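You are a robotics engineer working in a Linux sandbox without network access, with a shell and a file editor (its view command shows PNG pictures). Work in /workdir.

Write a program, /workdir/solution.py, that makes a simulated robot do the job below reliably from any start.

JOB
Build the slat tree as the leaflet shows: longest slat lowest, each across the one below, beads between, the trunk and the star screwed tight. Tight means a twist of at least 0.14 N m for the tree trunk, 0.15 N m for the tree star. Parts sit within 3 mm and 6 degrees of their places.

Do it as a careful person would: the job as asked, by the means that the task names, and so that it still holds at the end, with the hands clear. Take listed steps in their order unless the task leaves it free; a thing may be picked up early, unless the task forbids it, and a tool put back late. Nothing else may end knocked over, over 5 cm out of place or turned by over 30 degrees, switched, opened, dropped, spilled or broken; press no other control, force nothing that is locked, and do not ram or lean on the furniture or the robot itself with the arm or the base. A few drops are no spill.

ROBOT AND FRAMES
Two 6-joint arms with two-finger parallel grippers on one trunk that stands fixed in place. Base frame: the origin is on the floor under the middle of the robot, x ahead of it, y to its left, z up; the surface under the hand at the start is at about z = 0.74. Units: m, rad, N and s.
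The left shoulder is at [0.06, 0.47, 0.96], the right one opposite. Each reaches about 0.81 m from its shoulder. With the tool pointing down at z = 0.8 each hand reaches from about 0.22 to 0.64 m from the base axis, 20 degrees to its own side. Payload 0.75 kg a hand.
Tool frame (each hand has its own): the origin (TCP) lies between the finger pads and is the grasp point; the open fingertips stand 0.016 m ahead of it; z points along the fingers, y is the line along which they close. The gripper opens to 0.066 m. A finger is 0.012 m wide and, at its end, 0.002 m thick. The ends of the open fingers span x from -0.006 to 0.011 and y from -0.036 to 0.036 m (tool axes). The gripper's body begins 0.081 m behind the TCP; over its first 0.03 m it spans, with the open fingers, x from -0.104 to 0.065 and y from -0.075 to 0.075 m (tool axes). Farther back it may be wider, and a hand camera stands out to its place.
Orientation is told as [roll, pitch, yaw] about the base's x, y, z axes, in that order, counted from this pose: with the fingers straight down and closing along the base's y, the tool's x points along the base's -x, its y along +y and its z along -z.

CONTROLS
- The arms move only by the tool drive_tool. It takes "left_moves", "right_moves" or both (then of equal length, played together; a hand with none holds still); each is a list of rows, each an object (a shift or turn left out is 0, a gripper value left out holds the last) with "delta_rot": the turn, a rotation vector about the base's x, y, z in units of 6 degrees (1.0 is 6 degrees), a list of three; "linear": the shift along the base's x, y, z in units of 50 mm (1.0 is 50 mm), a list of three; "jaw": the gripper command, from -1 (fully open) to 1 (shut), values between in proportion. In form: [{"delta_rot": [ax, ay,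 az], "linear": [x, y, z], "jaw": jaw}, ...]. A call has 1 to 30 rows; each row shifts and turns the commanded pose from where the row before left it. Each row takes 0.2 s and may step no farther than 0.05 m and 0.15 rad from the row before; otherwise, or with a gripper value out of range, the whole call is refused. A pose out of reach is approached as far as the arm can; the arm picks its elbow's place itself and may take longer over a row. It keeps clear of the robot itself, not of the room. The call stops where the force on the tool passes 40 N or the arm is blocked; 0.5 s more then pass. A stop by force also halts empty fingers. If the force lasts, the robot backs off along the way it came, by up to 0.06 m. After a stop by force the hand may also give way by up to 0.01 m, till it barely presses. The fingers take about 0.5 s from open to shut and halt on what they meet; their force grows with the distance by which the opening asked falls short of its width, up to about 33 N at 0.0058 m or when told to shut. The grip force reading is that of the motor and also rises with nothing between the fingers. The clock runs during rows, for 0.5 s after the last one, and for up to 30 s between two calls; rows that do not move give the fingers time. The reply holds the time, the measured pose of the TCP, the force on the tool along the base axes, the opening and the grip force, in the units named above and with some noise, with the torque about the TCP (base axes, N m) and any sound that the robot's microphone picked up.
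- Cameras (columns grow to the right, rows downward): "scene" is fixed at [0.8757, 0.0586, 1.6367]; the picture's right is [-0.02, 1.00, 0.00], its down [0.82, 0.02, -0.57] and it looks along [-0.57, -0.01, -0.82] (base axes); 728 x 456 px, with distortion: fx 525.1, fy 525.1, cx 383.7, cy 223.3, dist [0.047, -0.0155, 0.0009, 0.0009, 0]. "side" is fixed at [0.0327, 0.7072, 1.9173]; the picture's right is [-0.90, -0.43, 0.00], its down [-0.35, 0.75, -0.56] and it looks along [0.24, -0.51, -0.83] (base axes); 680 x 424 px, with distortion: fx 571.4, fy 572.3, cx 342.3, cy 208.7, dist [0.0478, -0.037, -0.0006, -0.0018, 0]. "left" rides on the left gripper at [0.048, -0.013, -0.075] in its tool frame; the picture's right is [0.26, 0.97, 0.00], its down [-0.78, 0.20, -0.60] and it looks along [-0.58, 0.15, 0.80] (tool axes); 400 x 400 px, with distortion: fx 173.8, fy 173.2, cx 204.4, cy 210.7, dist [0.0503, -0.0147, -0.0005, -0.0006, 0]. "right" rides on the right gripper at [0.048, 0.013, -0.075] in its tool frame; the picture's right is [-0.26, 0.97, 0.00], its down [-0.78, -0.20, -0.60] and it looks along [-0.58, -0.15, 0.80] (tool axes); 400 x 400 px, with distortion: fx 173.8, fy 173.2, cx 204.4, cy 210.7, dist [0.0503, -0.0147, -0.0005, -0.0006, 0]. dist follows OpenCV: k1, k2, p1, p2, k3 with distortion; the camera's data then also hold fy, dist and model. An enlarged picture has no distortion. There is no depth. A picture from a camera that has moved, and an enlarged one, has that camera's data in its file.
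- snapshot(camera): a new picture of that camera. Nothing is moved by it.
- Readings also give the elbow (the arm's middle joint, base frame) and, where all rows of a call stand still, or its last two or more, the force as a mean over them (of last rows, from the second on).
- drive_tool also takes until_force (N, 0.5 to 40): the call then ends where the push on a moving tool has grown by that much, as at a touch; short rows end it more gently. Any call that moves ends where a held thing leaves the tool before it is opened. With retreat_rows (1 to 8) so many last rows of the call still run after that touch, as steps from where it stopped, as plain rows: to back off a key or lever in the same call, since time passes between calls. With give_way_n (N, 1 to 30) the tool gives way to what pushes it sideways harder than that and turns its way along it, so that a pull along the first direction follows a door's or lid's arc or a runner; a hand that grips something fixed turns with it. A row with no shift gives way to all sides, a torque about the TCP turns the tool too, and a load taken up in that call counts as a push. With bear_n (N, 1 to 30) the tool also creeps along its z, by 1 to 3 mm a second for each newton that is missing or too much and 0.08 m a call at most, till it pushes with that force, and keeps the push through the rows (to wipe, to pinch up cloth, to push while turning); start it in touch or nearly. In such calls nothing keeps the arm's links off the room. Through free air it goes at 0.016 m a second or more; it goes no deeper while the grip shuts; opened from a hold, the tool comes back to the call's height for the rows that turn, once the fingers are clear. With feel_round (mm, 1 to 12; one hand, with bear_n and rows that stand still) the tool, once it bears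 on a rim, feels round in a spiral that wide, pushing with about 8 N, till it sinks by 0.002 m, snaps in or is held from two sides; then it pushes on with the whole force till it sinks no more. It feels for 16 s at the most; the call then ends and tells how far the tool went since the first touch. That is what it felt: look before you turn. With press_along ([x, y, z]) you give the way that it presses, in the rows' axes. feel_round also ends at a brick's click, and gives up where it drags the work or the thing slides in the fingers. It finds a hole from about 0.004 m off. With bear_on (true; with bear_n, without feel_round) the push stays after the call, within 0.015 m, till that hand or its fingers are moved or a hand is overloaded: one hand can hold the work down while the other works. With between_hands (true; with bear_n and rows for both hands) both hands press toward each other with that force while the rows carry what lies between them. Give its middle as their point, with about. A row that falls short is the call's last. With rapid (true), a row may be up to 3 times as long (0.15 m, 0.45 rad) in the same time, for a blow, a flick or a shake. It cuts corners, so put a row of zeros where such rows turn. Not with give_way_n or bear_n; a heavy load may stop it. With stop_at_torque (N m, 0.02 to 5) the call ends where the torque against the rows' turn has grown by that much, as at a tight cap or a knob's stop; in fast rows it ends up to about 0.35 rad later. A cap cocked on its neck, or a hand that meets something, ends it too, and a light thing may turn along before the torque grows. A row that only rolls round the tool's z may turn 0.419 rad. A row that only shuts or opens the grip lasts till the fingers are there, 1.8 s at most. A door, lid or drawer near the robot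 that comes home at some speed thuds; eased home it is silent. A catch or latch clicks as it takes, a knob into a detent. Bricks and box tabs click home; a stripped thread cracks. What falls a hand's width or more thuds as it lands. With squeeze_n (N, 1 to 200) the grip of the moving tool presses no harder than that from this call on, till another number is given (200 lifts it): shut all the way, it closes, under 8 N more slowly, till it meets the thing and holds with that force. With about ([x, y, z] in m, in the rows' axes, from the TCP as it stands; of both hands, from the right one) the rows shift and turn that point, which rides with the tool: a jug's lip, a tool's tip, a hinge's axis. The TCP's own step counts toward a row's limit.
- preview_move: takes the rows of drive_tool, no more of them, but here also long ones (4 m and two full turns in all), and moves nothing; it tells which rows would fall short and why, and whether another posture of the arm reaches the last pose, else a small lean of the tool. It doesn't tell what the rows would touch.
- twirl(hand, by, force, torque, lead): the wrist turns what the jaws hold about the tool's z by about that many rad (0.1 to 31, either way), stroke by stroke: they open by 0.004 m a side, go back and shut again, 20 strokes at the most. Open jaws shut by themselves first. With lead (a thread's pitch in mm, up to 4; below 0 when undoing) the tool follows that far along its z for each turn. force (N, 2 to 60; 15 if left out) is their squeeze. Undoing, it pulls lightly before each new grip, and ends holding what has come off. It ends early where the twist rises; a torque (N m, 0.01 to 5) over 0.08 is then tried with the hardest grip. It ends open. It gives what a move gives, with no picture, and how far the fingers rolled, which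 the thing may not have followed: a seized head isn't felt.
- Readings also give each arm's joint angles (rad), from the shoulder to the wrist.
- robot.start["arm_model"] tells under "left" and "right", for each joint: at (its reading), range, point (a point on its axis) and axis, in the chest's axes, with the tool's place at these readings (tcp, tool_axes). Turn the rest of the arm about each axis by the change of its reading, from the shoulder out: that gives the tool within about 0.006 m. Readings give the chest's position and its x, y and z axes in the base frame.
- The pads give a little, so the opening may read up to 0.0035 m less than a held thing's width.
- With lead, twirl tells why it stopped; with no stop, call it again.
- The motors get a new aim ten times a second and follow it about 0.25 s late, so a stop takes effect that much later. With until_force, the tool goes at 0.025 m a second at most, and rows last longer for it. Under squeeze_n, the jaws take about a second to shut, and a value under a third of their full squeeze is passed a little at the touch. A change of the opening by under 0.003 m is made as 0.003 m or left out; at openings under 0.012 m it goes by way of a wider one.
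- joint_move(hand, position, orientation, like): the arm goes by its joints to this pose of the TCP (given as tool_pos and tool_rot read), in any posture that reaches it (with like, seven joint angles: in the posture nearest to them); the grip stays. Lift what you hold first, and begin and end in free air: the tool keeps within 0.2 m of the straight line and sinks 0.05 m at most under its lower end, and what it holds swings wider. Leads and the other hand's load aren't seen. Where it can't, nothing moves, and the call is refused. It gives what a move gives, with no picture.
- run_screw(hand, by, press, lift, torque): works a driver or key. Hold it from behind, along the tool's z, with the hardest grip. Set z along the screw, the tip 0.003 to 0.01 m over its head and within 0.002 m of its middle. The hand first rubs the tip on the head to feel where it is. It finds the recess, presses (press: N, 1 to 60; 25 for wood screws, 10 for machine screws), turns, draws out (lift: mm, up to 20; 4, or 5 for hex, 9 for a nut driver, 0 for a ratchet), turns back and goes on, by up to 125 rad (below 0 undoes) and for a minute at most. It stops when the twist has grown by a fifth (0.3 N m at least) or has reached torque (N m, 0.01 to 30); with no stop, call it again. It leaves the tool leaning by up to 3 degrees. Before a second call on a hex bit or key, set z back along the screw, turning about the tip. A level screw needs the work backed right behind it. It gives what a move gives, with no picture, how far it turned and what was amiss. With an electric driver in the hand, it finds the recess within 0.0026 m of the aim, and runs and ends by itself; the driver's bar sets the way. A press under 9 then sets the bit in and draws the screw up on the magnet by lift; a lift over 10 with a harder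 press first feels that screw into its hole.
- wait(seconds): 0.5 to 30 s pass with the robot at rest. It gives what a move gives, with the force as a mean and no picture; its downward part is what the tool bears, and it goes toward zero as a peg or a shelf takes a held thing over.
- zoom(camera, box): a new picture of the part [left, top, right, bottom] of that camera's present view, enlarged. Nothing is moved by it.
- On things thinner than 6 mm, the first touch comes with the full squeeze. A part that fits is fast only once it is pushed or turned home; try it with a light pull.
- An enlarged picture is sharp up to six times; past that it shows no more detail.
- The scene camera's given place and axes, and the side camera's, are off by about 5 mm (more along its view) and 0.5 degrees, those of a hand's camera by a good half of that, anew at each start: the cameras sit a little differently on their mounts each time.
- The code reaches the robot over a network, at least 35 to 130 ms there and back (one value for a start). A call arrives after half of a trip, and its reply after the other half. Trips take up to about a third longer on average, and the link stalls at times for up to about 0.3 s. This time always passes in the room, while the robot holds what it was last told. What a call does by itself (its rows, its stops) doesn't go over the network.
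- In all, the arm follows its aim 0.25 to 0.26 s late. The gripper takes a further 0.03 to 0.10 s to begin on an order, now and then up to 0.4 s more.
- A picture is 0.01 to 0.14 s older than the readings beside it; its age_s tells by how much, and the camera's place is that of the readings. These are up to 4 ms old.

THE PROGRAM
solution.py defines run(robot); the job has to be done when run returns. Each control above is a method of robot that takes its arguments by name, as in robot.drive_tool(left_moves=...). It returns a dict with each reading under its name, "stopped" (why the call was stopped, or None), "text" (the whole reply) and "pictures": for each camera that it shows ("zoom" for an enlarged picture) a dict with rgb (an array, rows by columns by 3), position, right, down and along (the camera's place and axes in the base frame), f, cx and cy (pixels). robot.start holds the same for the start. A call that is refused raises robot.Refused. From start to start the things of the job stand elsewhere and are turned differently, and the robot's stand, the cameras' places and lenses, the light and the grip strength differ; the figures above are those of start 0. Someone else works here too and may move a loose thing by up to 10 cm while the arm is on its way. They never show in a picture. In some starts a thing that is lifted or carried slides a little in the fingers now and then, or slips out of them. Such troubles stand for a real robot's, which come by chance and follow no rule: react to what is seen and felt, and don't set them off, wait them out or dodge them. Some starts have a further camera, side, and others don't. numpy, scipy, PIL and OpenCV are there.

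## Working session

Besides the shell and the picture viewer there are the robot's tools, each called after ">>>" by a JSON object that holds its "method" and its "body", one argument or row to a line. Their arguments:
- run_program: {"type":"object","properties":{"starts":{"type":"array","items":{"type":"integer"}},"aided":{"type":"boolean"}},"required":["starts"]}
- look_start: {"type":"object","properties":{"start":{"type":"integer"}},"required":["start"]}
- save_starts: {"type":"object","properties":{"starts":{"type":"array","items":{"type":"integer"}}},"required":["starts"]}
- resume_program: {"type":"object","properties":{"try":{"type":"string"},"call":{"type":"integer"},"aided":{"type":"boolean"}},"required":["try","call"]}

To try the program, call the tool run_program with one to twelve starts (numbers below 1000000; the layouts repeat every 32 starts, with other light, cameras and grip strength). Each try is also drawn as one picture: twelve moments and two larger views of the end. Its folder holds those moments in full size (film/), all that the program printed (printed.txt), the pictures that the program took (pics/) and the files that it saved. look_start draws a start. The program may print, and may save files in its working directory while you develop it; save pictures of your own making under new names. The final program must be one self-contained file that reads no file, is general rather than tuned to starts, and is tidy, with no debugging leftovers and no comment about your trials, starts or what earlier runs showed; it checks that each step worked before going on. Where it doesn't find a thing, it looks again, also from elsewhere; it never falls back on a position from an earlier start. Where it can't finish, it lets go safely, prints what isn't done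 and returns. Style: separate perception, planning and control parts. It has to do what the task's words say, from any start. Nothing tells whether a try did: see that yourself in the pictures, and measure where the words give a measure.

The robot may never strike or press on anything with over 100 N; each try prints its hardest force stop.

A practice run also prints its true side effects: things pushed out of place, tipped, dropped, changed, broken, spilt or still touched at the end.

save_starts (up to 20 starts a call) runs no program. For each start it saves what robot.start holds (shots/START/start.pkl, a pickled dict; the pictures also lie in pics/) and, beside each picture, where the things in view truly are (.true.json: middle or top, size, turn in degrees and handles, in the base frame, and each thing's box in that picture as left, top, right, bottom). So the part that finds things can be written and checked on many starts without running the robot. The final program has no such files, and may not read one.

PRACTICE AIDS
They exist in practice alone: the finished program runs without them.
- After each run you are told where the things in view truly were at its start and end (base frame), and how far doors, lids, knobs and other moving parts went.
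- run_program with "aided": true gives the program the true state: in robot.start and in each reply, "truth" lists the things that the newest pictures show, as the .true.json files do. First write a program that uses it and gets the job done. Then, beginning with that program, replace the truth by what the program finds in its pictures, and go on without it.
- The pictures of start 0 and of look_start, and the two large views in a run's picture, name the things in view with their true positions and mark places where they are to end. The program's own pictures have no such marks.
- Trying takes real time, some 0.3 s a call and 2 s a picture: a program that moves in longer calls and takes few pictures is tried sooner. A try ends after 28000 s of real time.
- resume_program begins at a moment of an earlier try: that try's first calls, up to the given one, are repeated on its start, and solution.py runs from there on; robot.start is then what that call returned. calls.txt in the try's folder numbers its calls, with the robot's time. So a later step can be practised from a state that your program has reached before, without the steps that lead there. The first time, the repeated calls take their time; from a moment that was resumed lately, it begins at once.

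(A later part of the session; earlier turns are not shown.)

>>> {"method": "run_program", "body": {
  "starts": [45,46,49,50,51,52,53,54,56,57,58,60],
  "aided": true
}}

```text
start 45: the program ran to its end; ended at 1428 s after 878 calls; force stops 0; side effects: none; picture: runs/025_start45/film.png
truly, at the start (base frame, m): cast stone base middle [0.474, 0.051, 0.758], turned -71.0 degrees; tree slat middle [0.42, 0.272, 0.745], turned -83.0 degrees; barrel bead middle [0.283, -0.042, 0.747], turned -137.0 degrees; tree slat middle [0.603, 0.198, 0.745], turned -92.0 degrees; barrel bead middle [0.484, -0.083, 0.747], turned -163.0 degrees; tree slat middle [0.288, 0.151, 0.745], turned -76.0 degrees; barrel bead middle [0.432, -0.078, 0.747], turned -142.0 degrees; tree slat middle [0.536, 0.266, 0.745], turned -71.0 degrees; barrel bead middle [0.395, -0.167, 0.747], turned -150.0 degrees; tree slat middle [0.356, 0.205, 0.745], turned -99.0 degrees; barrel bead middle [0.324, -0.269, 0.747], turned 170.0 degrees; tree slat middle [0.473, 0.25, 0.745], turned -94.0 degrees; tree trunk middle [0.553, -0.073, 0.838], turned 177.0 degrees; tree star middle [0.549, -0.153, 0.781], turned -93.0 degrees; leaflet middle [0.765, 0.087, 0.873], turned -98.0 degrees; trunk holder middle [0.551, -0.113, 0.748], turned -93.0 degrees
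truly, at the end (base frame, m): cast stone base middle [0.348, -0.052, 0.758], turned -92.0 degrees; tree slat middle [0.348, -0.051, 0.805], turned 146.0 degrees; barrel bead middle [0.348, -0.052, 0.869], turned -107.0 degrees; tree slat middle [0.348, -0.052, 0.831], turned -123.0 degrees; barrel bead middle [0.348, -0.052, 0.921], turned -58.0 degrees; tree slat middle [0.348, -0.052, 0.857], turned 147.0 degrees; barrel bead middle [0.348, -0.051, 0.895], turned -137.0 degrees; tree slat middle [0.348, -0.052, 0.882], turned -122.0 degrees; barrel bead middle [0.348, -0.052, 0.818], turned -91.0 degrees; tree slat middle [0.348, -0.052, 0.908], turned 147.0 degrees; barrel bead middle [0.348, -0.052, 0.844], turned -165.0 degrees; tree slat middle [0.348, -0.052, 0.934], turned 58.0 degrees; tree trunk middle [0.348, -0.052, 0.858], turned -166.0 degrees; tree star middle [0.348, -0.052, 0.973], turned -23.0 degrees; ring quarter middle [0.326, -0.385, 0.749], turned -92.0 degrees; ring quarter middle [0.431, -0.385, 0.749], turned -88.0 degrees
To set the base within reach: the bead is out of reach
The tree is built.
calls 878 sim 1426 real 2381 cpu 108

start 46: the program ran to its end; ended at 1885 s after 1230 calls; force stops 0; side effects: none; picture: runs/025_start46/film.png
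truly, at the start (base frame, m): cast stone base middle [0.429, -0.038, 0.758], turned 8.0 degrees; tree slat middle [0.373, 0.153, 0.745], turned -89.0 degrees; barrel bead middle [0.277, -0.132, 0.747], turned 165.0 degrees; tree slat middle [0.537, 0.184, 0.745], turned -97.0 degrees; barrel bead middle [0.385, -0.243, 0.747], turned -161.0 degrees; tree slat middle [0.237, 0.094, 0.745], turned -99.0 degrees; barrel bead middle [0.317, -0.289, 0.747], turned -178.0 degrees; tree slat middle [0.47, 0.154, 0.745], turned -89.0 degrees; barrel bead middle [0.382, -0.199, 0.747], turned 170.0 degrees; tree slat middle [0.315, 0.093, 0.745], turned -103.0 degrees; barrel bead middle [0.333, -0.377, 0.747], turned -158.0 degrees; tree slat middle [0.424, 0.102, 0.745], turned -92.0 degrees; tree trunk middle [0.455, -0.242, 0.838], turned 176.0 degrees; tree star middle [0.449, -0.322, 0.781], turned -94.0 degrees; trunk holder middle [0.452, -0.282, 0.748], turned -94.0 degrees; leaflet middle [0.693, -0.045, 0.873], turned -90.0 degrees
truly, at the end (base frame, m): cast stone base middle [0.34, -0.048, 0.758], turned 8.0 degrees; tree slat middle [0.34, -0.048, 0.805], turned 141.0 degrees; barrel bead middle [0.339, -0.048, 0.818], turned 84.0 degrees; tree slat middle [0.34, -0.047, 0.831], turned -130.0 degrees; barrel bead middle [0.34, -0.047, 0.869], turned -142.0 degrees; tree slat middle [0.34, -0.047, 0.856], turned -41.0 degrees; barrel bead middle [0.34, -0.048, 0.895], turned -148.0 degrees; tree slat middle [0.34, -0.048, 0.882], turned -131.0 degrees; barrel bead middle [0.34, -0.047, 0.844], turned -171.0 degrees; tree slat middle [0.34, -0.048, 0.908], turned -40.0 degrees; barrel bead middle [0.34, -0.047, 0.921], turned -118.0 degrees; tree slat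 middle [0.34, -0.047, 0.934], turned -128.0 degrees; tree trunk middle [0.34, -0.048, 0.858], turned -41.0 degrees; tree star middle [0.34, -0.048, 0.973], turned -26.0 degrees; trunk holder middle [0.452, -0.282, 0.748], turned -94.0 degrees; ring quarter middle [0.276, -0.485, 0.749], turned -92.0 degrees
To thread slat 4: the slat does not go over its pin
To thread slat 4: the slat does not go over its pin
To thread slat 6: the slat does not go over its pin
To thread slat 6: the slat does not go over its pin
The tree is built.
calls 1230 sim 1883 real 3220 cpu 170

start 49: the program ran to its end; ended at 1469 s after 925 calls; force stops 0; side effects: none; picture: runs/025_start49/film.png
truly, at the start (base frame, m): cast stone base middle [0.456, -0.017, 0.758], turned 115.0 degrees; tree slat middle [0.364, 0.211, 0.745], turned -87.0 degrees; barrel bead middle [0.249, -0.023, 0.747], turned 170.0 degrees; tree slat middle [0.551, 0.158, 0.745], turned -82.0 degrees; barrel bead middle [0.251, -0.112, 0.747], turned -175.0 degrees; tree slat middle [0.247, 0.161, 0.745], turned -105.0 degrees; barrel bead middle [0.291, -0.164, 0.747], turned 160.0 degrees; tree slat middle [0.472, 0.194, 0.745], turned -87.0 degrees; barrel bead middle [0.29, -0.243, 0.747], turned 162.0 degrees; tree slat middle [0.312, 0.174, 0.745], turned -84.0 degrees; barrel bead middle [0.343, -0.184, 0.747], turned -166.0 degrees; tree slat middle [0.421, 0.205, 0.745], turned -88.0 degrees; tree trunk middle [0.449, -0.193, 0.838], turned -168.0 degrees; tree star middle [0.465, -0.272, 0.781], turned -78.0 degrees; trunk holder middle [0.457, -0.232, 0.748], turned -78.0 degrees; ring quarter middle [0.276, -0.435, 0.749], turned -92.0 degrees
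truly, at the end (base frame, m): cast stone base middle [0.343, -0.049, 0.758], turned 127.0 degrees; tree slat middle [0.342, -0.048, 0.805], turned 142.0 degrees; barrel bead middle [0.342, -0.048, 0.921], turned 150.0 degrees; tree slat middle [0.343, -0.048, 0.831], turned -129.0 degrees; barrel bead middle [0.343, -0.048, 0.818], turned 169.0 degrees; tree slat middle [0.342, -0.048, 0.857], turned -38.0 degrees; barrel bead middle [0.342, -0.048, 0.844], turned 93.0 degrees; tree slat middle [0.342, -0.048, 0.882], turned -127.0 degrees; barrel bead middle [0.343, -0.048, 0.895], turned 159.0 degrees; tree slat middle [0.342, -0.049, 0.908], turned 140.0 degrees; barrel bead middle [0.342, -0.048, 0.869], turned -133.0 degrees; tree slat middle [0.343, -0.048, 0.934], turned 51.0 degrees; tree trunk middle [0.343, -0.049, 0.858], turned 3.0 degrees; tree star middle [0.343, -0.049, 0.973], turned -26.0 degrees; ring quarter middle [0.276, -0.435, 0.749], turned -92.0 degrees; ring quarter middle [0.381, -0.435, 0.749], turned -88.0 degrees
To screw the trunk tight: the right hand was stopped: stopped in row 11 (right hand): the held thing left the tool; the commanded pose is now the measured one
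The tree is built.
calls 925 sim 1467 real 2487 cpu 116

start 50: the program ran to its end; ended at 1694 s after 1082 calls; force stops 0; side effects: none; picture: runs/025_start50/film.png
truly, at the start (base frame, m): cast stone base middle [0.388, 0.093, 0.758], turned -126.0 degrees; tree slat middle [0.36, 0.311, 0.745], turned -93.0 degrees; barrel bead middle [0.249, 0.027, 0.747], turned -145.0 degrees; tree slat middle [0.548, 0.198, 0.745], turned -108.0 degrees; barrel bead middle [0.353, -0.104, 0.747], turned -160.0 degrees; tree slat middle [0.24, 0.316, 0.745], turned -89.0 degrees; barrel bead middle [0.235, -0.09, 0.747], turned -58.0 degrees; tree slat middle [0.482, 0.317, 0.745], turned -91.0 degrees; barrel bead middle [0.474, -0.199, 0.747], turned 139.0 degrees; tree slat middle [0.286, 0.326, 0.745], turned -89.0 degrees; barrel bead middle [0.217, -0.157, 0.747], turned -149.0 degrees; tree slat middle [0.43, 0.285, 0.745], turned -112.0 degrees; tree trunk middle [0.497, -0.034, 0.838], turned -160.0 degrees; tree star middle [0.525, -0.109, 0.781], turned -70.0 degrees; trunk holder middle [0.511, -0.071, 0.748], turned -70.0 degrees; ring quarter middle [0.381, -0.335, 0.749], turned -88.0 degrees
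truly, at the end (base frame, m): cast stone base middle [0.316, -0.038, 0.758], turned -149.0 degrees; tree slat middle [0.316, -0.038, 0.805], turned 136.0 degrees; barrel bead middle [0.316, -0.038, 0.895], turned 25.0 degrees; tree slat middle [0.315, -0.039, 0.831], turned -133.0 degrees; barrel bead middle [0.315, -0.038, 0.921], turned -151.0 degrees; tree slat middle [0.315, -0.038, 0.856], turned 136.0 degrees; barrel bead middle [0.315, -0.038, 0.869], turned -49.0 degrees; tree slat middle [0.315, -0.038, 0.882], turned 45.0 degrees; barrel bead middle [0.316, -0.038, 0.844], turned 164.0 degrees; tree slat middle [0.315, -0.038, 0.908], turned 134.0 degrees; barrel bead middle [0.315, -0.038, 0.818], turned 159.0 degrees; tree slat middle [0.315, -0.038, 0.934], turned 47.0 degrees; tree trunk middle [0.316, -0.038, 0.858], turned -147.0 degrees; tree star middle [0.316, -0.038, 0.973], turned 158.0 degrees; ring quarter middle [0.382, -0.336, 0.749], turned -91.0 degrees; ring quarter middle [0.276, -0.335, 0.749], turned -92.0 degrees
To thread slat 3: the fingers missed the slat
To thread slat 3: the slat does not go over its pin
To thread slat 3: there is no place to lay the slat down
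To thread bead 5: the bead is not where it was
To check the tree: not all slats are to be seen in their places
The tree is built.
calls 1082 sim 1686 real 2730 cpu 139

start 51: the program ran to its end; ended at 1564 s after 962 calls; force stops 0; side effects: none; picture: runs/025_start51/film.png
truly, at the start (base frame, m): cast stone base middle [0.357, -0.018, 0.758], turned -49.0 degrees; tree slat middle [0.366, 0.179, 0.745], turned -94.0 degrees; barrel bead middle [0.221, -0.077, 0.747], turned -161.0 degrees; tree slat middle [0.549, 0.13, 0.745], turned -88.0 degrees; barrel bead middle [0.288, -0.121, 0.747], turned 62.0 degrees; tree slat middle [0.255, 0.235, 0.745], turned -97.0 degrees; barrel bead middle [0.322, -0.233, 0.747], turned 144.0 degrees; tree slat middle [0.48, 0.17, 0.745], turned -93.0 degrees; barrel bead middle [0.433, -0.152, 0.747], turned -178.0 degrees; tree slat middle [0.314, 0.193, 0.745], turned -97.0 degrees; barrel bead middle [0.392, -0.242, 0.747], turned -155.0 degrees; tree slat middle [0.43, 0.188, 0.745], turned -89.0 degrees; tree trunk middle [0.54, -0.215, 0.838], turned 161.0 degrees; tree star middle [0.514, -0.291, 0.781], turned -109.0 degrees; trunk holder middle [0.527, -0.253, 0.748], turned -109.0 degrees; ring quarter middle [0.381, -0.435, 0.749], turned -88.0 degrees
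truly, at the end (base frame, m): cast stone base middle [0.331, -0.056, 0.758], turned -62.0 degrees; tree slat middle [0.331, -0.055, 0.805], turned 117.0 degrees; barrel bead middle [0.331, -0.055, 0.895], turned -121.0 degrees; tree slat middle [0.331, -0.055, 0.831], turned -154.0 degrees; barrel bead middle [0.331, -0.056, 0.921], turned 63.0 degrees; tree slat middle [0.331, -0.055, 0.857], turned -62.0 degrees; barrel bead middle [0.331, -0.055, 0.844], turned 163.0 degrees; tree slat middle [0.331, -0.055, 0.882], turned -151.0 degrees; barrel bead middle [0.331, -0.055, 0.818], turned 151.0 degrees; tree slat middle [0.331, -0.055, 0.908], turned 117.0 degrees; barrel bead middle [0.331, -0.055, 0.869], turned 167.0 degrees; tree slat middle [0.331, -0.056, 0.934], turned 30.0 degrees; tree trunk middle [0.331, -0.056, 0.858], turned -174.0 degrees; tree star middle [0.331, -0.056, 0.973], turned -39.0 degrees; ring quarter middle [0.276, -0.435, 0.749], turned -92.0 degrees; ring quarter middle [0.381, -0.435, 0.749], turned -88.0 degrees
To thread slat 2: the slat slipped out of the left hand
To thread slat 2: the slat slipped out of the left hand
To screw the star tight: the fingertips are not on the base
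The tree is built.
calls 962 sim 1559 real 2755 cpu 131

start 52: the program ran to its end; ended at 1816 s after 1111 calls; force stops 0; side effects: none; picture: runs/025_start52/film.png
truly, at the start (base frame, m): cast stone base middle [0.478, -0.031, 0.758], turned 12.0 degrees; tree slat middle [0.411, 0.172, 0.745], turned -93.0 degrees; barrel bead middle [0.28, -0.087, 0.747], turned 143.0 degrees; tree slat middle [0.58, 0.183, 0.745], turned -92.0 degrees; barrel bead middle [0.426, -0.169, 0.747], turned -179.0 degrees; tree slat middle [0.288, 0.132, 0.745], turned -70.0 degrees; barrel bead middle [0.382, -0.095, 0.747], turned -142.0 degrees; tree slat middle [0.507, 0.225, 0.745], turned -87.0 degrees; barrel bead middle [0.298, -0.161, 0.747], turned -164.0 degrees; tree slat middle [0.359, 0.129, 0.745], turned -85.0 degrees; barrel bead middle [0.316, -0.311, 0.747], turned -89.0 degrees; tree slat middle [0.46, 0.215, 0.745], turned 84.0 degrees; tree trunk middle [0.499, -0.169, 0.838], turned -154.0 degrees; tree star middle [0.534, -0.241, 0.781], turned -64.0 degrees; trunk holder middle [0.517, -0.205, 0.748], turned -64.0 degrees; ring quarter middle [0.326, -0.435, 0.749], turned -92.0 degrees
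truly, at the end (base frame, m): cast stone base middle [0.335, -0.039, 0.758], turned 28.0 degrees; tree slat middle [0.335, -0.038, 0.805], turned 145.0 degrees; barrel bead middle [0.334, -0.039, 0.921], turned 164.0 degrees; tree slat middle [0.335, -0.039, 0.831], turned -125.0 degrees; barrel bead middle [0.335, -0.039, 0.844], turned -163.0 degrees; tree slat middle [0.335, -0.039, 0.857], turned 144.0 degrees; barrel bead middle [0.335, -0.039, 0.895], turned -55.0 degrees; tree slat middle [0.335, -0.039, 0.882], turned 57.0 degrees; barrel bead middle [0.334, -0.039, 0.818], turned -162.0 degrees; tree slat middle [0.335, -0.039, 0.908], turned -38.0 degrees; barrel bead middle [0.335, -0.039, 0.869], turned -54.0 degrees; tree slat middle [0.334, -0.038, 0.934], turned -122.0 degrees; tree trunk middle [0.335, -0.039, 0.858], turned 37.0 degrees; tree star middle [0.335, -0.039, 0.973], turned -25.0 degrees; ring quarter middle [0.326, -0.435, 0.749], turned -92.0 degrees; trunk holder middle [0.516, -0.206, 0.748], turned -64.0 degrees
To put the trunk on the base: the base is not where it was
To put the trunk on the base: the trunk does not go over its pin
To put the trunk on the base: the trunk does not go over its pin
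The tree is built.
calls 1111 sim 1812 real 2832 cpu 147

start 53: the program ran to its end; ended at 1403 s after 835 calls; force stops 0; side effects: none; picture: runs/025_start53/film.png
truly, at the start (base frame, m): cast stone base middle [0.417, -0.035, 0.758], turned 29.0 degrees; tree slat middle [0.358, 0.198, 0.745], turned -89.0 degrees; barrel bead middle [0.325, -0.047, 0.747], turned 171.0 degrees; tree slat middle [0.533, 0.141, 0.745], turned -90.0 degrees; barrel bead middle [0.406, -0.135, 0.747], turned -167.0 degrees; tree slat middle [0.256, 0.249, 0.745], turned -99.0 degrees; barrel bead middle [0.342, -0.171, 0.747], turned 155.0 degrees; tree slat middle [0.475, 0.234, 0.745], turned -81.0 degrees; barrel bead middle [0.284, -0.191, 0.747], turned -162.0 degrees; tree slat middle [0.298, 0.086, 0.745], turned -106.0 degrees; barrel bead middle [0.348, -0.271, 0.747], turned -176.0 degrees; tree slat middle [0.442, 0.083, 0.745], turned -90.0 degrees; tree trunk middle [0.442, -0.221, 0.838], turned -150.0 degrees; tree star middle [0.482, -0.291, 0.781], turned -60.0 degrees; trunk holder middle [0.462, -0.256, 0.748], turned -60.0 degrees; ring quarter middle [0.381, -0.435, 0.749], turned -88.0 degrees
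truly, at the end (base frame, m): cast stone base middle [0.33, -0.045, 0.758], turned 38.0 degrees; tree slat middle [0.33, -0.045, 0.805], turned 137.0 degrees; barrel bead middle [0.33, -0.046, 0.921], turned 164.0 degrees; tree slat middle [0.33, -0.045, 0.831], turned -133.0 degrees; barrel bead middle [0.33, -0.046, 0.895], turned -157.0 degrees; tree slat middle [0.33, -0.046, 0.857], turned -43.0 degrees; barrel bead middle [0.33, -0.045, 0.818], turned 142.0 degrees; tree slat middle [0.329, -0.046, 0.882], turned 46.0 degrees; barrel bead middle [0.33, -0.046, 0.844], turned -145.0 degrees; tree slat middle [0.33, -0.046, 0.908], turned -46.0 degrees; barrel bead middle [0.329, -0.045, 0.869], turned -154.0 degrees; tree slat middle [0.33, -0.046, 0.934], turned -133.0 degrees; tree trunk middle [0.33, -0.045, 0.858], turned 16.0 degrees; tree star middle [0.33, -0.045, 0.973], turned 149.0 degrees; ring quarter middle [0.276, -0.435, 0.749], turned -92.0 degrees; ring quarter middle [0.381, -0.435, 0.749], turned -88.0 degrees
The tree is built.
calls 835 sim 1400 real 2375 cpu 97

start 54: the program ran to its end; ended at 1578 s after 936 calls; force stops 0; side effects: none; picture: runs/025_start54/film.png
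truly, at the start (base frame, m): cast stone base middle [0.377, 0.056, 0.758], turned 128.0 degrees; tree slat middle [0.37, 0.234, 0.745], turned -88.0 degrees; barrel bead middle [0.231, -0.025, 0.747], turned -123.0 degrees; tree slat middle [0.544, 0.235, 0.745], turned -95.0 degrees; barrel bead middle [0.284, -0.109, 0.747], turned 143.0 degrees; tree slat middle [0.236, 0.131, 0.745], turned -77.0 degrees; barrel bead middle [0.39, -0.152, 0.747], turned 169.0 degrees; tree slat middle [0.485, 0.207, 0.745], turned -77.0 degrees; barrel bead middle [0.364, -0.094, 0.747], turned 147.0 degrees; tree slat middle [0.313, 0.255, 0.745], turned -98.0 degrees; barrel bead middle [0.302, -0.218, 0.747], turned 105.0 degrees; tree slat middle [0.428, 0.291, 0.745], turned -84.0 degrees; tree trunk middle [0.517, -0.121, 0.838], turned 152.0 degrees; tree star middle [0.479, -0.191, 0.781], turned -118.0 degrees; trunk holder middle [0.498, -0.156, 0.748], turned -118.0 degrees; ring quarter middle [0.276, -0.385, 0.749], turned -92.0 degrees
truly, at the end (base frame, m): cast stone base middle [0.327, -0.033, 0.758], turned 115.0 degrees; tree slat middle [0.326, -0.033, 0.805], turned 148.0 degrees; barrel bead middle [0.327, -0.032, 0.869], turned -33.0 degrees; tree slat middle [0.326, -0.033, 0.831], turned -120.0 degrees; barrel bead middle [0.327, -0.032, 0.895], turned 126.0 degrees; tree slat middle [0.327, -0.033, 0.857], turned 147.0 degrees; barrel bead middle [0.327, -0.032, 0.818], turned 180.0 degrees; tree slat middle [0.327, -0.032, 0.882], turned 57.0 degrees; barrel bead middle [0.327, -0.032, 0.921], turned 164.0 degrees; tree slat middle [0.327, -0.032, 0.908], turned 149.0 degrees; barrel bead middle [0.327, -0.033, 0.844], turned 105.0 degrees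; tree slat middle [0.327, -0.032, 0.934], turned 59.0 degrees; tree trunk middle [0.327, -0.033, 0.858], turned -174.0 degrees; tree star middle [0.327, -0.033, 0.973], turned -6.0 degrees; ring quarter middle [0.276, -0.385, 0.749], turned -92.0 degrees; ring quarter middle [0.381, -0.385, 0.749], turned -88.0 degrees
The tree is built.
calls 936 sim 1575 real 2712 cpu 123

start 56: the program ran to its end; ended at 1636 s after 983 calls; force stops 0; side effects: none; picture: runs/025_start56/film.png
truly, at the start (base frame, m): cast stone base middle [0.479, 0.035, 0.758], turned -13.0 degrees; tree slat middle [0.464, 0.31, 0.745], turned -82.0 degrees; barrel bead middle [0.504, -0.13, 0.747], turned 64.0 degrees; tree slat middle [0.629, 0.26, 0.745], turned -94.0 degrees; barrel bead middle [0.397, -0.062, 0.747], turned 47.0 degrees; tree slat middle [0.33, 0.325, 0.745], turned -83.0 degrees; barrel bead middle [0.48, -0.176, 0.747], turned -150.0 degrees; tree slat middle [0.572, 0.279, 0.745], turned -98.0 degrees; barrel bead middle [0.399, -0.138, 0.747], turned -176.0 degrees; tree slat middle [0.396, 0.259, 0.745], turned -98.0 degrees; barrel bead middle [0.383, -0.213, 0.747], turned -67.0 degrees; tree slat middle [0.521, 0.29, 0.745], turned -94.0 degrees; tree trunk middle [0.608, -0.062, 0.838], turned 174.0 degrees; tree star middle [0.599, -0.142, 0.781], turned -96.0 degrees; trunk holder middle [0.603, -0.102, 0.748], turned -96.0 degrees; ring quarter middle [0.376, -0.335, 0.749], turned -92.0 degrees
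truly, at the end (base frame, m): cast stone base middle [0.331, -0.047, 0.758], turned -35.0 degrees; tree slat middle [0.331, -0.047, 0.805], turned 141.0 degrees; barrel bead middle [0.331, -0.047, 0.869], turned 77.0 degrees; tree slat middle [0.331, -0.047, 0.831], turned -129.0 degrees; barrel bead middle [0.331, -0.047, 0.921], turned 0.0 degrees; tree slat middle [0.331, -0.047, 0.857], turned 141.0 degrees; barrel bead middle [0.331, -0.047, 0.895], turned -128.0 degrees; tree slat middle [0.331, -0.047, 0.882], turned -129.0 degrees; barrel bead middle [0.331, -0.047, 0.818], turned -171.0 degrees; tree slat middle [0.331, -0.047, 0.908], turned 139.0 degrees; barrel bead middle [0.331, -0.047, 0.844], turned -62.0 degrees; tree slat middle [0.331, -0.047, 0.934], turned 48.0 degrees; tree trunk middle [0.331, -0.047, 0.858], turned -134.0 degrees; tree star middle [0.331, -0.047, 0.973], turned -32.0 degrees; ring quarter middle [0.376, -0.335, 0.749], turned -92.0 degrees; ring quarter middle [0.481, -0.335, 0.749], turned -88.0 degrees
To put the trunk on the base: the trunk does not go over its pin
The tree is built.
calls 983 sim 1631 real 2705 cpu 114

start 57: the program ran to its end; ended at 799 s after 457 calls; force stops 0; side effects: none; picture: runs/025_start57/film.png
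truly, at the start (base frame, m): cast stone base middle [0.357, 0.017, 0.758], turned 178.0 degrees; tree slat middle [0.46, 0.211, 0.745], turned -95.0 degrees; barrel bead middle [0.351, -0.159, 0.747], turned 111.0 degrees; tree slat middle [0.646, 0.143, 0.745], turned -87.0 degrees; barrel bead middle [0.402, -0.108, 0.747], turned 167.0 degrees; tree slat middle [0.346, 0.182, 0.745], turned -106.0 degrees; barrel bead middle [0.365, -0.215, 0.747], turned -177.0 degrees; tree slat middle [0.582, 0.21, 0.745], turned -101.0 degrees; barrel bead middle [0.439, -0.164, 0.747], turned -153.0 degrees; tree slat middle [0.406, 0.211, 0.745], turned -89.0 degrees; barrel bead middle [0.444, -0.277, 0.747], turned -179.0 degrees; tree slat middle [0.518, 0.084, 0.745], turned -87.0 degrees; tree trunk middle [0.61, -0.041, 0.838], turned 176.0 degrees; tree star middle [0.605, -0.121, 0.781], turned -94.0 degrees; trunk holder middle [0.607, -0.081, 0.748], turned -94.0 degrees; ring quarter middle [0.376, -0.435, 0.749], turned -92.0 degrees
truly, at the end (base frame, m): cast stone base middle [0.348, -0.058, 0.758], turned -173.0 degrees; tree slat middle [0.348, -0.057, 0.805], turned 151.0 degrees; barrel bead middle [0.347, -0.058, 0.818], turned 108.0 degrees; tree slat middle [0.646, 0.143, 0.745], turned -87.0 degrees; barrel bead middle [0.482, -0.137, 0.747], turned 141.0 degrees; tree slat middle [0.346, 0.182, 0.745], turned -106.0 degrees; barrel bead middle [0.365, -0.215, 0.747], turned -177.0 degrees; tree slat middle [0.582, 0.21, 0.745], turned -101.0 degrees; barrel bead middle [0.439, -0.164, 0.747], turned -153.0 degrees; tree slat middle [0.406, 0.211, 0.745], turned -89.0 degrees; barrel bead middle [0.444, -0.277, 0.747], turned -179.0 degrees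; tree slat middle [0.518, 0.084, 0.745], turned -87.0 degrees; tree trunk middle [0.348, -0.058, 0.858], turned 179.0 degrees; tree star middle [0.604, -0.122, 0.781], turned -93.0 degrees; ring quarter middle [0.376, -0.435, 0.749], turned -92.0 degrees; ring quarter middle [0.481, -0.436, 0.749], turned -88.0 degrees
To screw the trunk tight: the right hand was stopped: stopped in row 12 (right hand): the held thing left the tool; the commanded pose is now the measured one
To thread slat 2: the slat is not where it was
To thread slat 2: the slat is not where it was
To thread slat 2: the slat is not where it was
To thread slat 2: the slat is not where it was
To thread slat 2: the slat is not where it was
To thread slat 2: the slat is not where it was
To thread slat 2: the slat is not where it was
Not done: thread slat 2; set slat 2 across; thread bead 2; thread slat 3; set slat 3 across; thread bead 3; thread slat 4; set slat 4 across; thread bead 4; thread slat 5; set slat 5 across; thread bead 5; thread slat 6; set slat 6 across; check the slats; put the star on; screw the star tight; check the tree
calls 457 sim 799 real 822 cpu 86

start 58: the program ran to its end; ended at 1413 s after 873 calls; force stops 0; side effects: none; picture: runs/025_start58/film.png
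truly, at the start (base frame, m): cast stone base middle [0.373, 0.022, 0.758], turned 112.0 degrees; tree slat middle [0.476, 0.195, 0.745], turned -92.0 degrees; barrel bead middle [0.495, -0.087, 0.747], turned 174.0 degrees; tree slat middle [0.644, 0.182, 0.745], turned -91.0 degrees; barrel bead middle [0.523, -0.209, 0.747], turned -178.0 degrees; tree slat middle [0.348, 0.213, 0.745], turned -95.0 degrees; barrel bead middle [0.454, -0.164, 0.747], turned 170.0 degrees; tree slat middle [0.573, 0.236, 0.745], turned -86.0 degrees; barrel bead middle [0.455, -0.268, 0.747], turned 176.0 degrees; tree slat middle [0.419, 0.152, 0.745], turned -109.0 degrees; barrel bead middle [0.413, -0.246, 0.747], turned 172.0 degrees; tree slat middle [0.568, 0.099, 0.745], turned -111.0 degrees; tree trunk middle [0.578, -0.035, 0.838], turned -168.0 degrees; tree star middle [0.595, -0.113, 0.781], turned -78.0 degrees; trunk holder middle [0.587, -0.074, 0.748], turned -78.0 degrees; ring quarter middle [0.376, -0.435, 0.749], turned -92.0 degrees
truly, at the end (base frame, m): cast stone base middle [0.362, -0.063, 0.758], turned 94.0 degrees; tree slat middle [0.362, -0.063, 0.805], turned -119.0 degrees; barrel bead middle [0.362, -0.063, 0.818], turned -178.0 degrees; tree slat middle [0.362, -0.063, 0.831], turned -30.0 degrees; barrel bead middle [0.362, -0.063, 0.895], turned -143.0 degrees; tree slat middle [0.362, -0.063, 0.857], turned 62.0 degrees; barrel bead middle [0.362, -0.063, 0.844], turned 128.0 degrees; tree slat middle [0.362, -0.063, 0.882], turned -30.0 degrees; barrel bead middle [0.362, -0.063, 0.921], turned -147.0 degrees; tree slat middle [0.362, -0.063, 0.908], turned -120.0 degrees; barrel bead middle [0.362, -0.063, 0.869], turned -173.0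 degrees; tree slat middle [0.362, -0.063, 0.934], turned -32.0 degrees; tree trunk middle [0.362, -0.063, 0.858], turned 178.0 degrees; tree star middle [0.362, -0.063, 0.973], turned -17.0 degrees; ring quarter middle [0.376, -0.435, 0.749], turned -92.0 degrees
The tree is built.
calls 873 sim 1409 real 2530 cpu 103

start 60: the program ran to its end; ended at 1434 s after 849 calls; force stops 0; side effects: none; picture: runs/025_start60/film.png
truly, at the start (base frame, m): cast stone base middle [0.399, -0.025, 0.758], turned -31.0 degrees; tree slat middle [0.412, 0.169, 0.745], turned -86.0 degrees; barrel bead middle [0.435, -0.173, 0.747], turned 180.0 degrees; tree slat middle [0.582, 0.07, 0.745], turned -90.0 degrees; barrel bead middle [0.305, -0.187, 0.747], turned 179.0 degrees; tree slat middle [0.282, 0.046, 0.745], turned -95.0 degrees; barrel bead middle [0.347, -0.23, 0.747], turned 148.0 degrees; tree slat middle [0.528, 0.121, 0.745], turned -101.0 degrees; barrel bead middle [0.425, -0.308, 0.747], turned -168.0 degrees; tree slat middle [0.36, 0.167, 0.745], turned -85.0 degrees; barrel bead middle [0.287, -0.334, 0.747], turned -19.0 degrees; tree slat middle [0.475, 0.143, 0.745], turned -96.0 degrees; tree trunk middle [0.495, -0.207, 0.838], turned 178.0 degrees; tree star middle [0.491, -0.287, 0.781], turned -92.0 degrees; trunk holder middle [0.493, -0.247, 0.748], turned -92.0 degrees; ring quarter middle [0.326, -0.485, 0.749], turned -92.0 degrees
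truly, at the end (base frame, m): cast stone base middle [0.349, -0.064, 0.758], turned -17.0 degrees; tree slat middle [0.349, -0.064, 0.805], turned 148.0 degrees; barrel bead middle [0.349, -0.063, 0.844], turned -158.0 degrees; tree slat middle [0.349, -0.063, 0.831], turned -123.0 degrees; barrel bead middle [0.349, -0.063, 0.818], turned -155.0 degrees; tree slat middle [0.349, -0.063, 0.856], turned -31.0 degrees; barrel bead middle [0.349, -0.063, 0.869], turned 172.0 degrees; tree slat middle [0.349, -0.063, 0.882], turned -121.0 degrees; barrel bead middle [0.349, -0.063, 0.895], turned -113.0 degrees; tree slat middle [0.349, -0.063, 0.908], turned 147.0 degrees; barrel bead middle [0.349, -0.063, 0.921], turned 44.0 degrees; tree slat middle [0.349, -0.063, 0.934], turned -121.0 degrees; tree trunk middle [0.349, -0.064, 0.858], turned -25.0 degrees; tree star middle [0.349, -0.064, 0.973], turned -7.0 degrees; ring quarter middle [0.326, -0.485, 0.749], turned -92.0 degrees; trunk holder middle [0.493, -0.247, 0.748], turned -92.0 degrees
To screw the trunk tight: the right hand was stopped: stopped in row 17 (right hand): the held thing left the tool; the commanded pose is now the measured one
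To screw the trunk tight: the fingertips are not on the base
The tree is built.
calls 849 sim 1432 real 2430 cpu 114
```

```bash
cd /workdir; ls; ls runs | tail -30; df -h . | tail -1; wc -l src/*; cat dev/opt.py
```

```text
dev
pics
runs
shots
solution.py
src
start0
022_start33
022_start35
022_start36
022_start37
022_start38
022_start39
022_start40
022_start41
022_start42
022_start43
022_start44
023_start19
024_start37
024_start39
024_start40
024_start42
024_start43
024_start44
025_start45
025_start46
025_start49
025_start50
025_start51
025_start52
025_start53
025_start54
025_start56
025_start57
025_start58
025_start60
/dev/vda        252G  8.2G   74G  11% /
   149 src/10_geometry.py
   159 src/20_shapes.py
   297 src/30_estimate.py
   295 src/32_filter.py
    65 src/34_hand.py
   281 src/36_scene.py
   154 src/40_space.py
   320 src/42_plan.py
   157 src/50_control.py
   241 src/54_skills.py
   387 src/60_job.py
  2505 total
```

```bash
cd /workdir; cat src/60_job*
```

```text
# ======================================================================================
# The job
# ======================================================================================

LAYERS = [layer for length in SLAT_LENGTHS for layer in (('slat', length), ('bead', 0))][:-1]
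STAR_DRAG = 2.0 * DEG       # the star takes the top slat along a little as it is screwed down
PATIENCE = 7                # setbacks in one step


class Job:
    """Takes whichever step is next by the state of the tree, so that a setback only means looking again."""

    def __init__(self, robot):
        self.robot, self.world = robot, Filter()
        self.hands = self.world.hands = [Hand(robot, self.world, name) for name in ('left', 'right')]
        self.left, self.right = self.hands
        self.scene = Scene(robot, self.world)
        self.planner = Planner(self.scene)
        self.skills = Skills(self.scene, self.planner)
        self.base = self.stance = None
        self.finished = set()       # parts that are placed or tight, and checks that are passed
        self.setbacks, self.squarings, self.troubled = Counter(), Counter(), False

    def run(self):
        while self.steps_left() and self.setbacks[self.steps_left()[0][0]] < PATIENCE:
            name, step = self.steps_left()[0]
            self.troubled = not self.attempt(name, partial(self.recover, self.setbacks[name]) if self.troubled else step)
        any(self.attempt('clear the hands', self.clear_hands) for _ in range(3))
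        left = [name for name, _ in self.steps_left()]
        print('Not done: ' + '; '.join(left) if left else 'The tree is built.')

    def attempt(self, name, step):
        try:
            step()
            return True
        except Exception as trouble:
            print(f'To {name}: {trouble}')
            self.setbacks[name] += 1
            return False

    def recover(self, setbacks):
        """Backs out, takes a load aside or, if that didn't help, lays it down, and looks again."""
        for hand in self.hands:
            hand.leave()
        for hand in self.hands:
            if hand.load():
                self.put_aside(hand, keep=setbacks % 3 != 2 and hand.load().credit > 0)
        self.look_again()

    # The state of the tree

    def riders(self, thing, *kinds):
        return [rider for rider in self.world.things if thing and rider.parent is thing and rider.kind in kinds]

    @property
    def trunk(self):
        return next(iter(self.riders(self.base, 'trunk')), None)

    @property
    def stack(self):
        return sorted(self.riders(self.trunk, 'slat', 'bead'), key=lambda part: part.local[2, 3])

    @property
    def star(self):
        return next(iter(self.riders(self.trunk, 'star')), None)

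    def tip(self):
        return self.trunk.above(TRUNK_HEIGHT)

    def seat(self):
        """The height on the trunk at which the next part comes to rest."""
        return self.stack[-1].local[2, 3] + HOLDS[self.stack[-1].kind][3] if self.stack else COLLAR_HEIGHT

    def slat_yaw(self, k):
        return heading(self.stack[0].pose()) + k // 2 * np.pi / 2 + STAR_DRAG * (k == len(LAYERS) - 1 and not self.star)

    def askew(self, k):
        return wrap(self.slat_yaw(k) - heading(self.stack[k].pose()), np.pi)

    def needs_squaring(self, k):
        """The more often a slat has been set, the more leeway it gets. Under the star it cannot be reached."""
        leeway = (2.4 + 0.5 * self.squarings[k]) * DEG
        return not self.star and not any(hand.load() for hand in self.hands) and self.squarings[k] < 7 and abs(self.askew(k)) > leeway

    def steps_left(self):
        stack, done = self.stack, self.finished
        steps = [('look round', 'survey' in done, self.survey),
                 ('set the base within reach', self.base in done and self.base in self.world.things, self.place_base),
                 ('put the trunk on the base', self.trunk, self.set_trunk),
                 ('screw the trunk tight', self.trunk in done, self.screw_trunk)]
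        for k, (kind, _) in enumerate(LAYERS):
            steps.append((f'thread {kind} {k // 2 + 1}', k < len(stack), self.add_layer))
            if kind == 'slat' and k:
                steps.append((f'set slat {k // 2 + 1} across', k < len(stack) and not self.needs_squaring(k), partial(self.square, k)))
        steps += [('check the slats', 'slats' in done, self.check_slats), ('put the star on', self.star, self.set_star),
                  ('screw the star tight', self.star in done, self.screw_star), ('check the tree', 'tree' in done, self.check_tree)]
        return [(name, step) for name, is_done, step in steps if not is_done]

    # Looking

    def park(self):
        for hand in self.hands:
            hand.leave()
        for hand in self.hands:
            if not hand.load():
                self.skills.travel(hand, self.planner.parking(hand))

    def look_from_afar(self):
        views = {name: self.scene.snapshot(name) for name in self.scene.fixed}
        for view in views.values():
            self.scene.take_stock(view)
        for point in ((0.38, -0.17), (0.38, 0.17), (0.55, -0.1), (0.55, 0.2)):
            view = self.scene.close_up('scene', np.r_[point, TABLE_Z], 0.19)
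            if view:
                self.scene.take_stock(view)
        self.scene.note_clutter(views['scene'])

    def look_from(self, hand, pose):
        q = hand.joints_for(pose)
        if strain(q) < np.inf and Space(self.scene, Body.of(hand), travelling=True).gaps(q).min() > 10 * MM:
            self.skills.travel(hand, pose)
            self.scene.take_stock(self.scene.snapshot(hand.name))

    def survey(self):
        for name in self.scene.fixed:
            self.scene.take_stock(self.scene.view(name, self.robot.start['pictures'][name]))
        self.park()
        self.look_from_afar()
        for hand in self.hands:
            hand.grip(FULL_GAP)
            for pose in self.planner.viewpoints(hand):
                self.look_from(hand, pose)
            self.park()
        self.finished.add('survey')

    def locate_tree(self):
        """Makes sure of the place and heading of what has been built so far."""
        base = self.base
        self.world.loosen(base, spread(1, 3))
        views = [view for view in (self.scene.close_up(name, base.above(0.1), 0.19) for name in self.scene.fixed) if view]
        if not any(self.scene.measure(view, base)[base] > 0 for view in views):
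            if not any(self.scene.relocate(view, base, 0.12) for view in views) and self.trunk in self.finished:
                raise Setback('the tree is not to be seen')
        self.planner.work_spot = base.place()[:2]

    def inspect_top(self):
        """A loose trunk or star may have come off its pin, and a part that was lost may have gone over it."""
        for part in (self.star, self.trunk):
            if part and part not in self.finished:
                if self.scene.watch(self.scene.cameras, part.above(HOLDS[part.kind][3] / 2), 0.6 * HOLDS[part.kind][3], part)[part] < 0:
                    self.world.forget(part)
        if not self.trunk:
            kind, length, pin, height = 'trunk', 0, self.base, STUD_TOP - 8 * MM
        elif len(self.stack) < len(LAYERS):
            kind, length, pin, height = *LAYERS[len(self.stack)], self.trunk, self.seat()
        else:
            kind, length, pin, height = 'star', 0, self.trunk, TRUNK_HEIGHT - 9 * MM
        if not self.star and not any(hand.load() for hand in self.hands) and pin in self.finished:
            options = [(frame((0, 0, height), turn_z(yaw)), ON_PIN, length) for yaw in (ANY_YAW[:12] if kind in SKEWS else [0])]
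            views = (self.scene.close_up(name, pin.above(height + HOLDS[kind][3] / 2), 0.11) for name in self.scene.cameras)
            any(view and self.scene.adopt(view, kind, options, pin) for view in views)

    def look_again(self):
        self.park()
        if self.trunk:
            self.locate_tree()
        if self.base in self.world.things:
            self.inspect_top()
        self.look_from_afar()

    def find(self, kind, length=0):
        """The part of a kind that a hand holds, else the one that lies nearest to the work."""
        def candidates():
            held = [hand.load() for hand in self.hands if hand.load() and hand.load().kind == kind]
            loose = [thing for thing in self.scene.loose(kind, length) if thing.credit > 0]
            spot = self.planner.work_spot
            return held or sorted(loose, key=lambda thing: (
                len(thing.witnesses) < 2, self.planner.tried[thing], norm(thing.place()[:2] - spot) if kind == 'bead' else 0))

        for hand in self.hands:
            for pose in self.planner.viewpoints(hand):
                if not candidates() and not hand.load():
                    self.look_from(hand, pose)
        if not candidates():
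            raise Setback(f'no {kind} is to be seen')
        return candidates()[0]

    # Fetching

    def fetch(self, thing, target, hands):
        """Ends with the thing in a hand that can bring it to the target, if need be by way of the table."""
        for _ in range(3):
            if thing.parent is None:
                grasp = self.planner.grasp_for(thing, target, hands)
                self.planner.tried.update([thing, grasp and (thing, grasp.style)])
                if grasp is None:
                    raise Setback(f'the {thing.kind} is out of reach')
                self.skills.make_way(Body(grasp.hand, grasp.opening), grasp.approach(), np.r_[self.planner.work_spot, TABLE_Z])
                self.skills.pick(grasp)
            hand = next(hand for hand in self.hands if hand.load() is thing)
            if not target or (hand in hands and self.planner.lowering(hand, thing, thing.local, target)[0] < np.inf):
                return hand
            self.put_aside(hand, target, hands)
        raise Setback(f'no grasp of the {thing.kind} serves')

    def put_aside(self, hand, target=None, hands=(), keep=False):
        load = hand.load()
        place = self.planner.resting_place(hand, load, load.local, target, hands)
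        if place is None and not keep:
            raise Setback(f'there is no place to lay the {load.kind} down')
        if place:
            (self.skills.carry_over if keep else self.skills.set_down)(hand, place)

    def hold_base(self, hand, stance=None):
        """Has a hand press on the base, in a given stance or in the best one."""
        if hand.way_out and stance in (None, self.stance):
            return self.skills.check_hold(hand, self.base)
        hand.leave()
        stances = [stance] if stance else [(hand, *option[1:]) for option in self.planner.presses(hand, self.base)]
        if not stances:
            raise Setback('there is no room to hold the base')
        self.stance = stances[0]
        self.skills.hold_down(hand, self.base, *self.stance[1:])

    # The leaflet's steps

    def place_base(self):
        base = self.find('base')
        if base.parent is None:
            self.planner.choose_work_spot(base)
            for thing in self.planner.in_the_way():
                self.put_aside(self.fetch(thing, None, self.hands))
        spot = np.r_[self.planner.work_spot, TABLE_Z]
        if base.parent or norm(base.place() - spot) > 3 * MM:
            target = Target(spot.copy)
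            self.skills.set_down(self.fetch(base, target, self.hands), target)
        self.base = base
        self.finished.add(base)

    def collar_plan(self):
        """A stance in which one hand holds the base, and the other hand's stroke on the collar."""
        stances = [(hand, *option[1:]) for hand in self.hands for option in self.planner.presses(hand, self.base)[:16:2]]
        for hand, yaw, lean in [self.stance] + stances:
            rivals = Body(hand, PRESS_GAP).balls(hand.joints_for(press_pose(self.base, yaw, lean)))
            stroke = self.planner.collar_stroke(hand.other(), self.base, self.trunk, rivals)
            if stroke:
                return (hand, yaw, lean), stroke
        raise Setback("there is no room to reach the trunk's collar")

    def mount(self, part, pin, height):
        self.world.reset(part, frame((0, 0, height), turn_z(heading(part.pose()) - heading(pin.pose()))), pin, ON_PIN * (1, 1, 1, 1, 1, 0.3))

    def set_on(self, part, pin, height):
        """Lets a threaded part down on its pin. Held from above, it gets a first turn and stays in the fingers."""
        target = Target(lambda: pin.above(height), spared=self.world.family(self.base), upright=part.kind == 'star', screwed=True)
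        hand = self.fetch(part, target, [self.right])
        if pin is self.base:
            self.hold_base(self.left)
        self.skills.thread(hand, target, pin, 2.5 * MM)
        self.hold_base(self.left)
        from_above = slant(part.local) < 8 * DEG
        self.mount(part, pin, part.place()[2] - pin.place()[2])
        hand.way_out = [shifted(hand.pose(), 55 * MM * UP)]
        if from_above:
            self.skills.stroke(hand, part, 2.5)
        else:
            hand.leave()

    def take_hold(self, grasp, period):
        """Has the fingers shut on a part that is to be turned, with the wrist wound back."""
        self.hold_base(self.left)
        if grasp.hand.way_out:
            grasp.hand.opening = grasp.opening
            self.skills.regrip(grasp, self.base, period)
            self.skills.check_hold(self.left, self.base)
        else:
            self.skills.approach(grasp)
            if not grasp.hand.holds(grasp.width):
                raise Setback(f'the fingers missed the {grasp.thing.kind}')

    def set_trunk(self):
        self.set_on(self.find('trunk'), self.base, STUD_TOP)

    def screw_trunk(self):
        trunk, hand = self.trunk, self.right
        grasp = Grasp(hand, trunk, hand.azimuth(trunk.place()) + 2.5 - heading(trunk.pose()), 0)
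        for _ in range(10):
            if trunk.local[2, 3] < BASE_HEIGHT + 1 * MM:
                break
            self.take_hold(grasp, 5.1)
            grasp.opening = 18 * MM
            if self.skills.stroke(hand, trunk, 2.55):
                break
        hand.leave()
        stance, stroke = self.collar_plan()
        holder = stance[0]
        holder.other().leave()
        self.hold_base(holder, stance)
        if not any(self.skills.wrench(holder.other(), self.base, *stroke) > 0.18 for _ in range(5)):
            raise Setback('the trunk is not tight yet')
        self.finished.add(trunk)
        holder.leave()

    def add_layer(self):
        k, seat = len(self.stack), self.seat()
        part = self.find(*LAYERS[k])
        if k == 0:
            yaws = self.planner.first_heading(self.left, self.base, part, self.tip()) + ANY_YAW[::6]
        else:
            yaws = self.slat_yaw(k) + ANY_YAW[::12] if part.kind == 'slat' else ANY_YAW
        target = Target(self.tip, yaws, TRUNK_HEIGHT - seat, self.world.family(self.base))
        hand = self.fetch(part, target, self.hands)
        self.skills.thread(hand, target, self.trunk, 5 * MM)
        self.mount(part, self.trunk, seat)
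        try:
            hand.leave()
            self.world.loosen(self.base, spread(0.7))
            self.scene.watch([hand.other().name], part.place(), max(0.6 * part.length, 40 * MM), part)
            self.skills.sight(hand, part, part.place, 0)
        except Setback:
            self.world.forget(part)
            raise

    def square(self, k):
        """Sets a slat across the one below by shutting the fingers on it. What lies on it may turn along."""
        slat = self.stack[k]
        self.measure_slats()
        if not self.needs_squaring(k):
            return
        self.squarings[k] += 1
        grasp = self.planner.squaring(slat, np.clip(self.askew(k), -10 * DEG, 10 * DEG), self.world.family(self.base))
        if grasp:
            self.skills.make_way(Body(grasp.hand, grasp.opening), grasp.approach(), self.tip())
            self.skills.approach(grasp)
            if grasp.hand.holds(grasp.width):
                turned = frame(axes=turn_z(wrap(heading(grasp.hand.pose()) - heading(slat.pose()), np.pi)))
                for part in self.stack[k:]:
                    part.local = part.local @ turned
            grasp.hand.leave()
            self.measure_slats()

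    def measure_slats(self):
        self.world.loosen(self.base, spread(0.7))
        for slat in self.stack[::2]:
            self.world.loosen(slat, spread(0.2, 3))
        return self.scene.watch(self.scene.cameras, self.trunk.above(0.1), 0.13, self.base)

    def check_slats(self):
        verdicts = self.measure_slats()
        if any(verdicts[slat] < 0 for slat in self.stack[::2]):
            raise Setback('not all slats are to be seen in their places')
        self.finished.add('slats')

    def set_star(self):
        self.set_on(self.find('star'), self.trunk, TRUNK_HEIGHT)

    def screw_star(self):
        star, hand = self.star, self.right
        grasp = min((Grasp(hand, star, yaw, 0) for yaw in (0, np.pi)), key=lambda grasp: abs(hand.joints_for(grasp.pose())[5] + 1.2))
        grasp.opening, grasp.hover = FULL_GAP, 52 * MM
        for _ in range(24):
            self.take_hold(grasp, np.pi)
            if self.skills.stroke(hand, star, 2.4):
                self.finished.add(star)
                return
        raise Setback('the star does not come tight')

    def check_tree(self):
        self.park()
        self.locate_tree()
        self.check_slats()
        if any(abs(self.askew(k)) > 6 * DEG for k in range(2, len(LAYERS), 2)):
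            raise Setback('a slat is not square to the others')
        self.finished.add('tree')

    def clear_hands(self):
        for hand in self.hands:
            hand.leave()
            if hand.load():
                self.put_aside(hand)
        self.park()


def run(robot):
    Job(robot).run()
```

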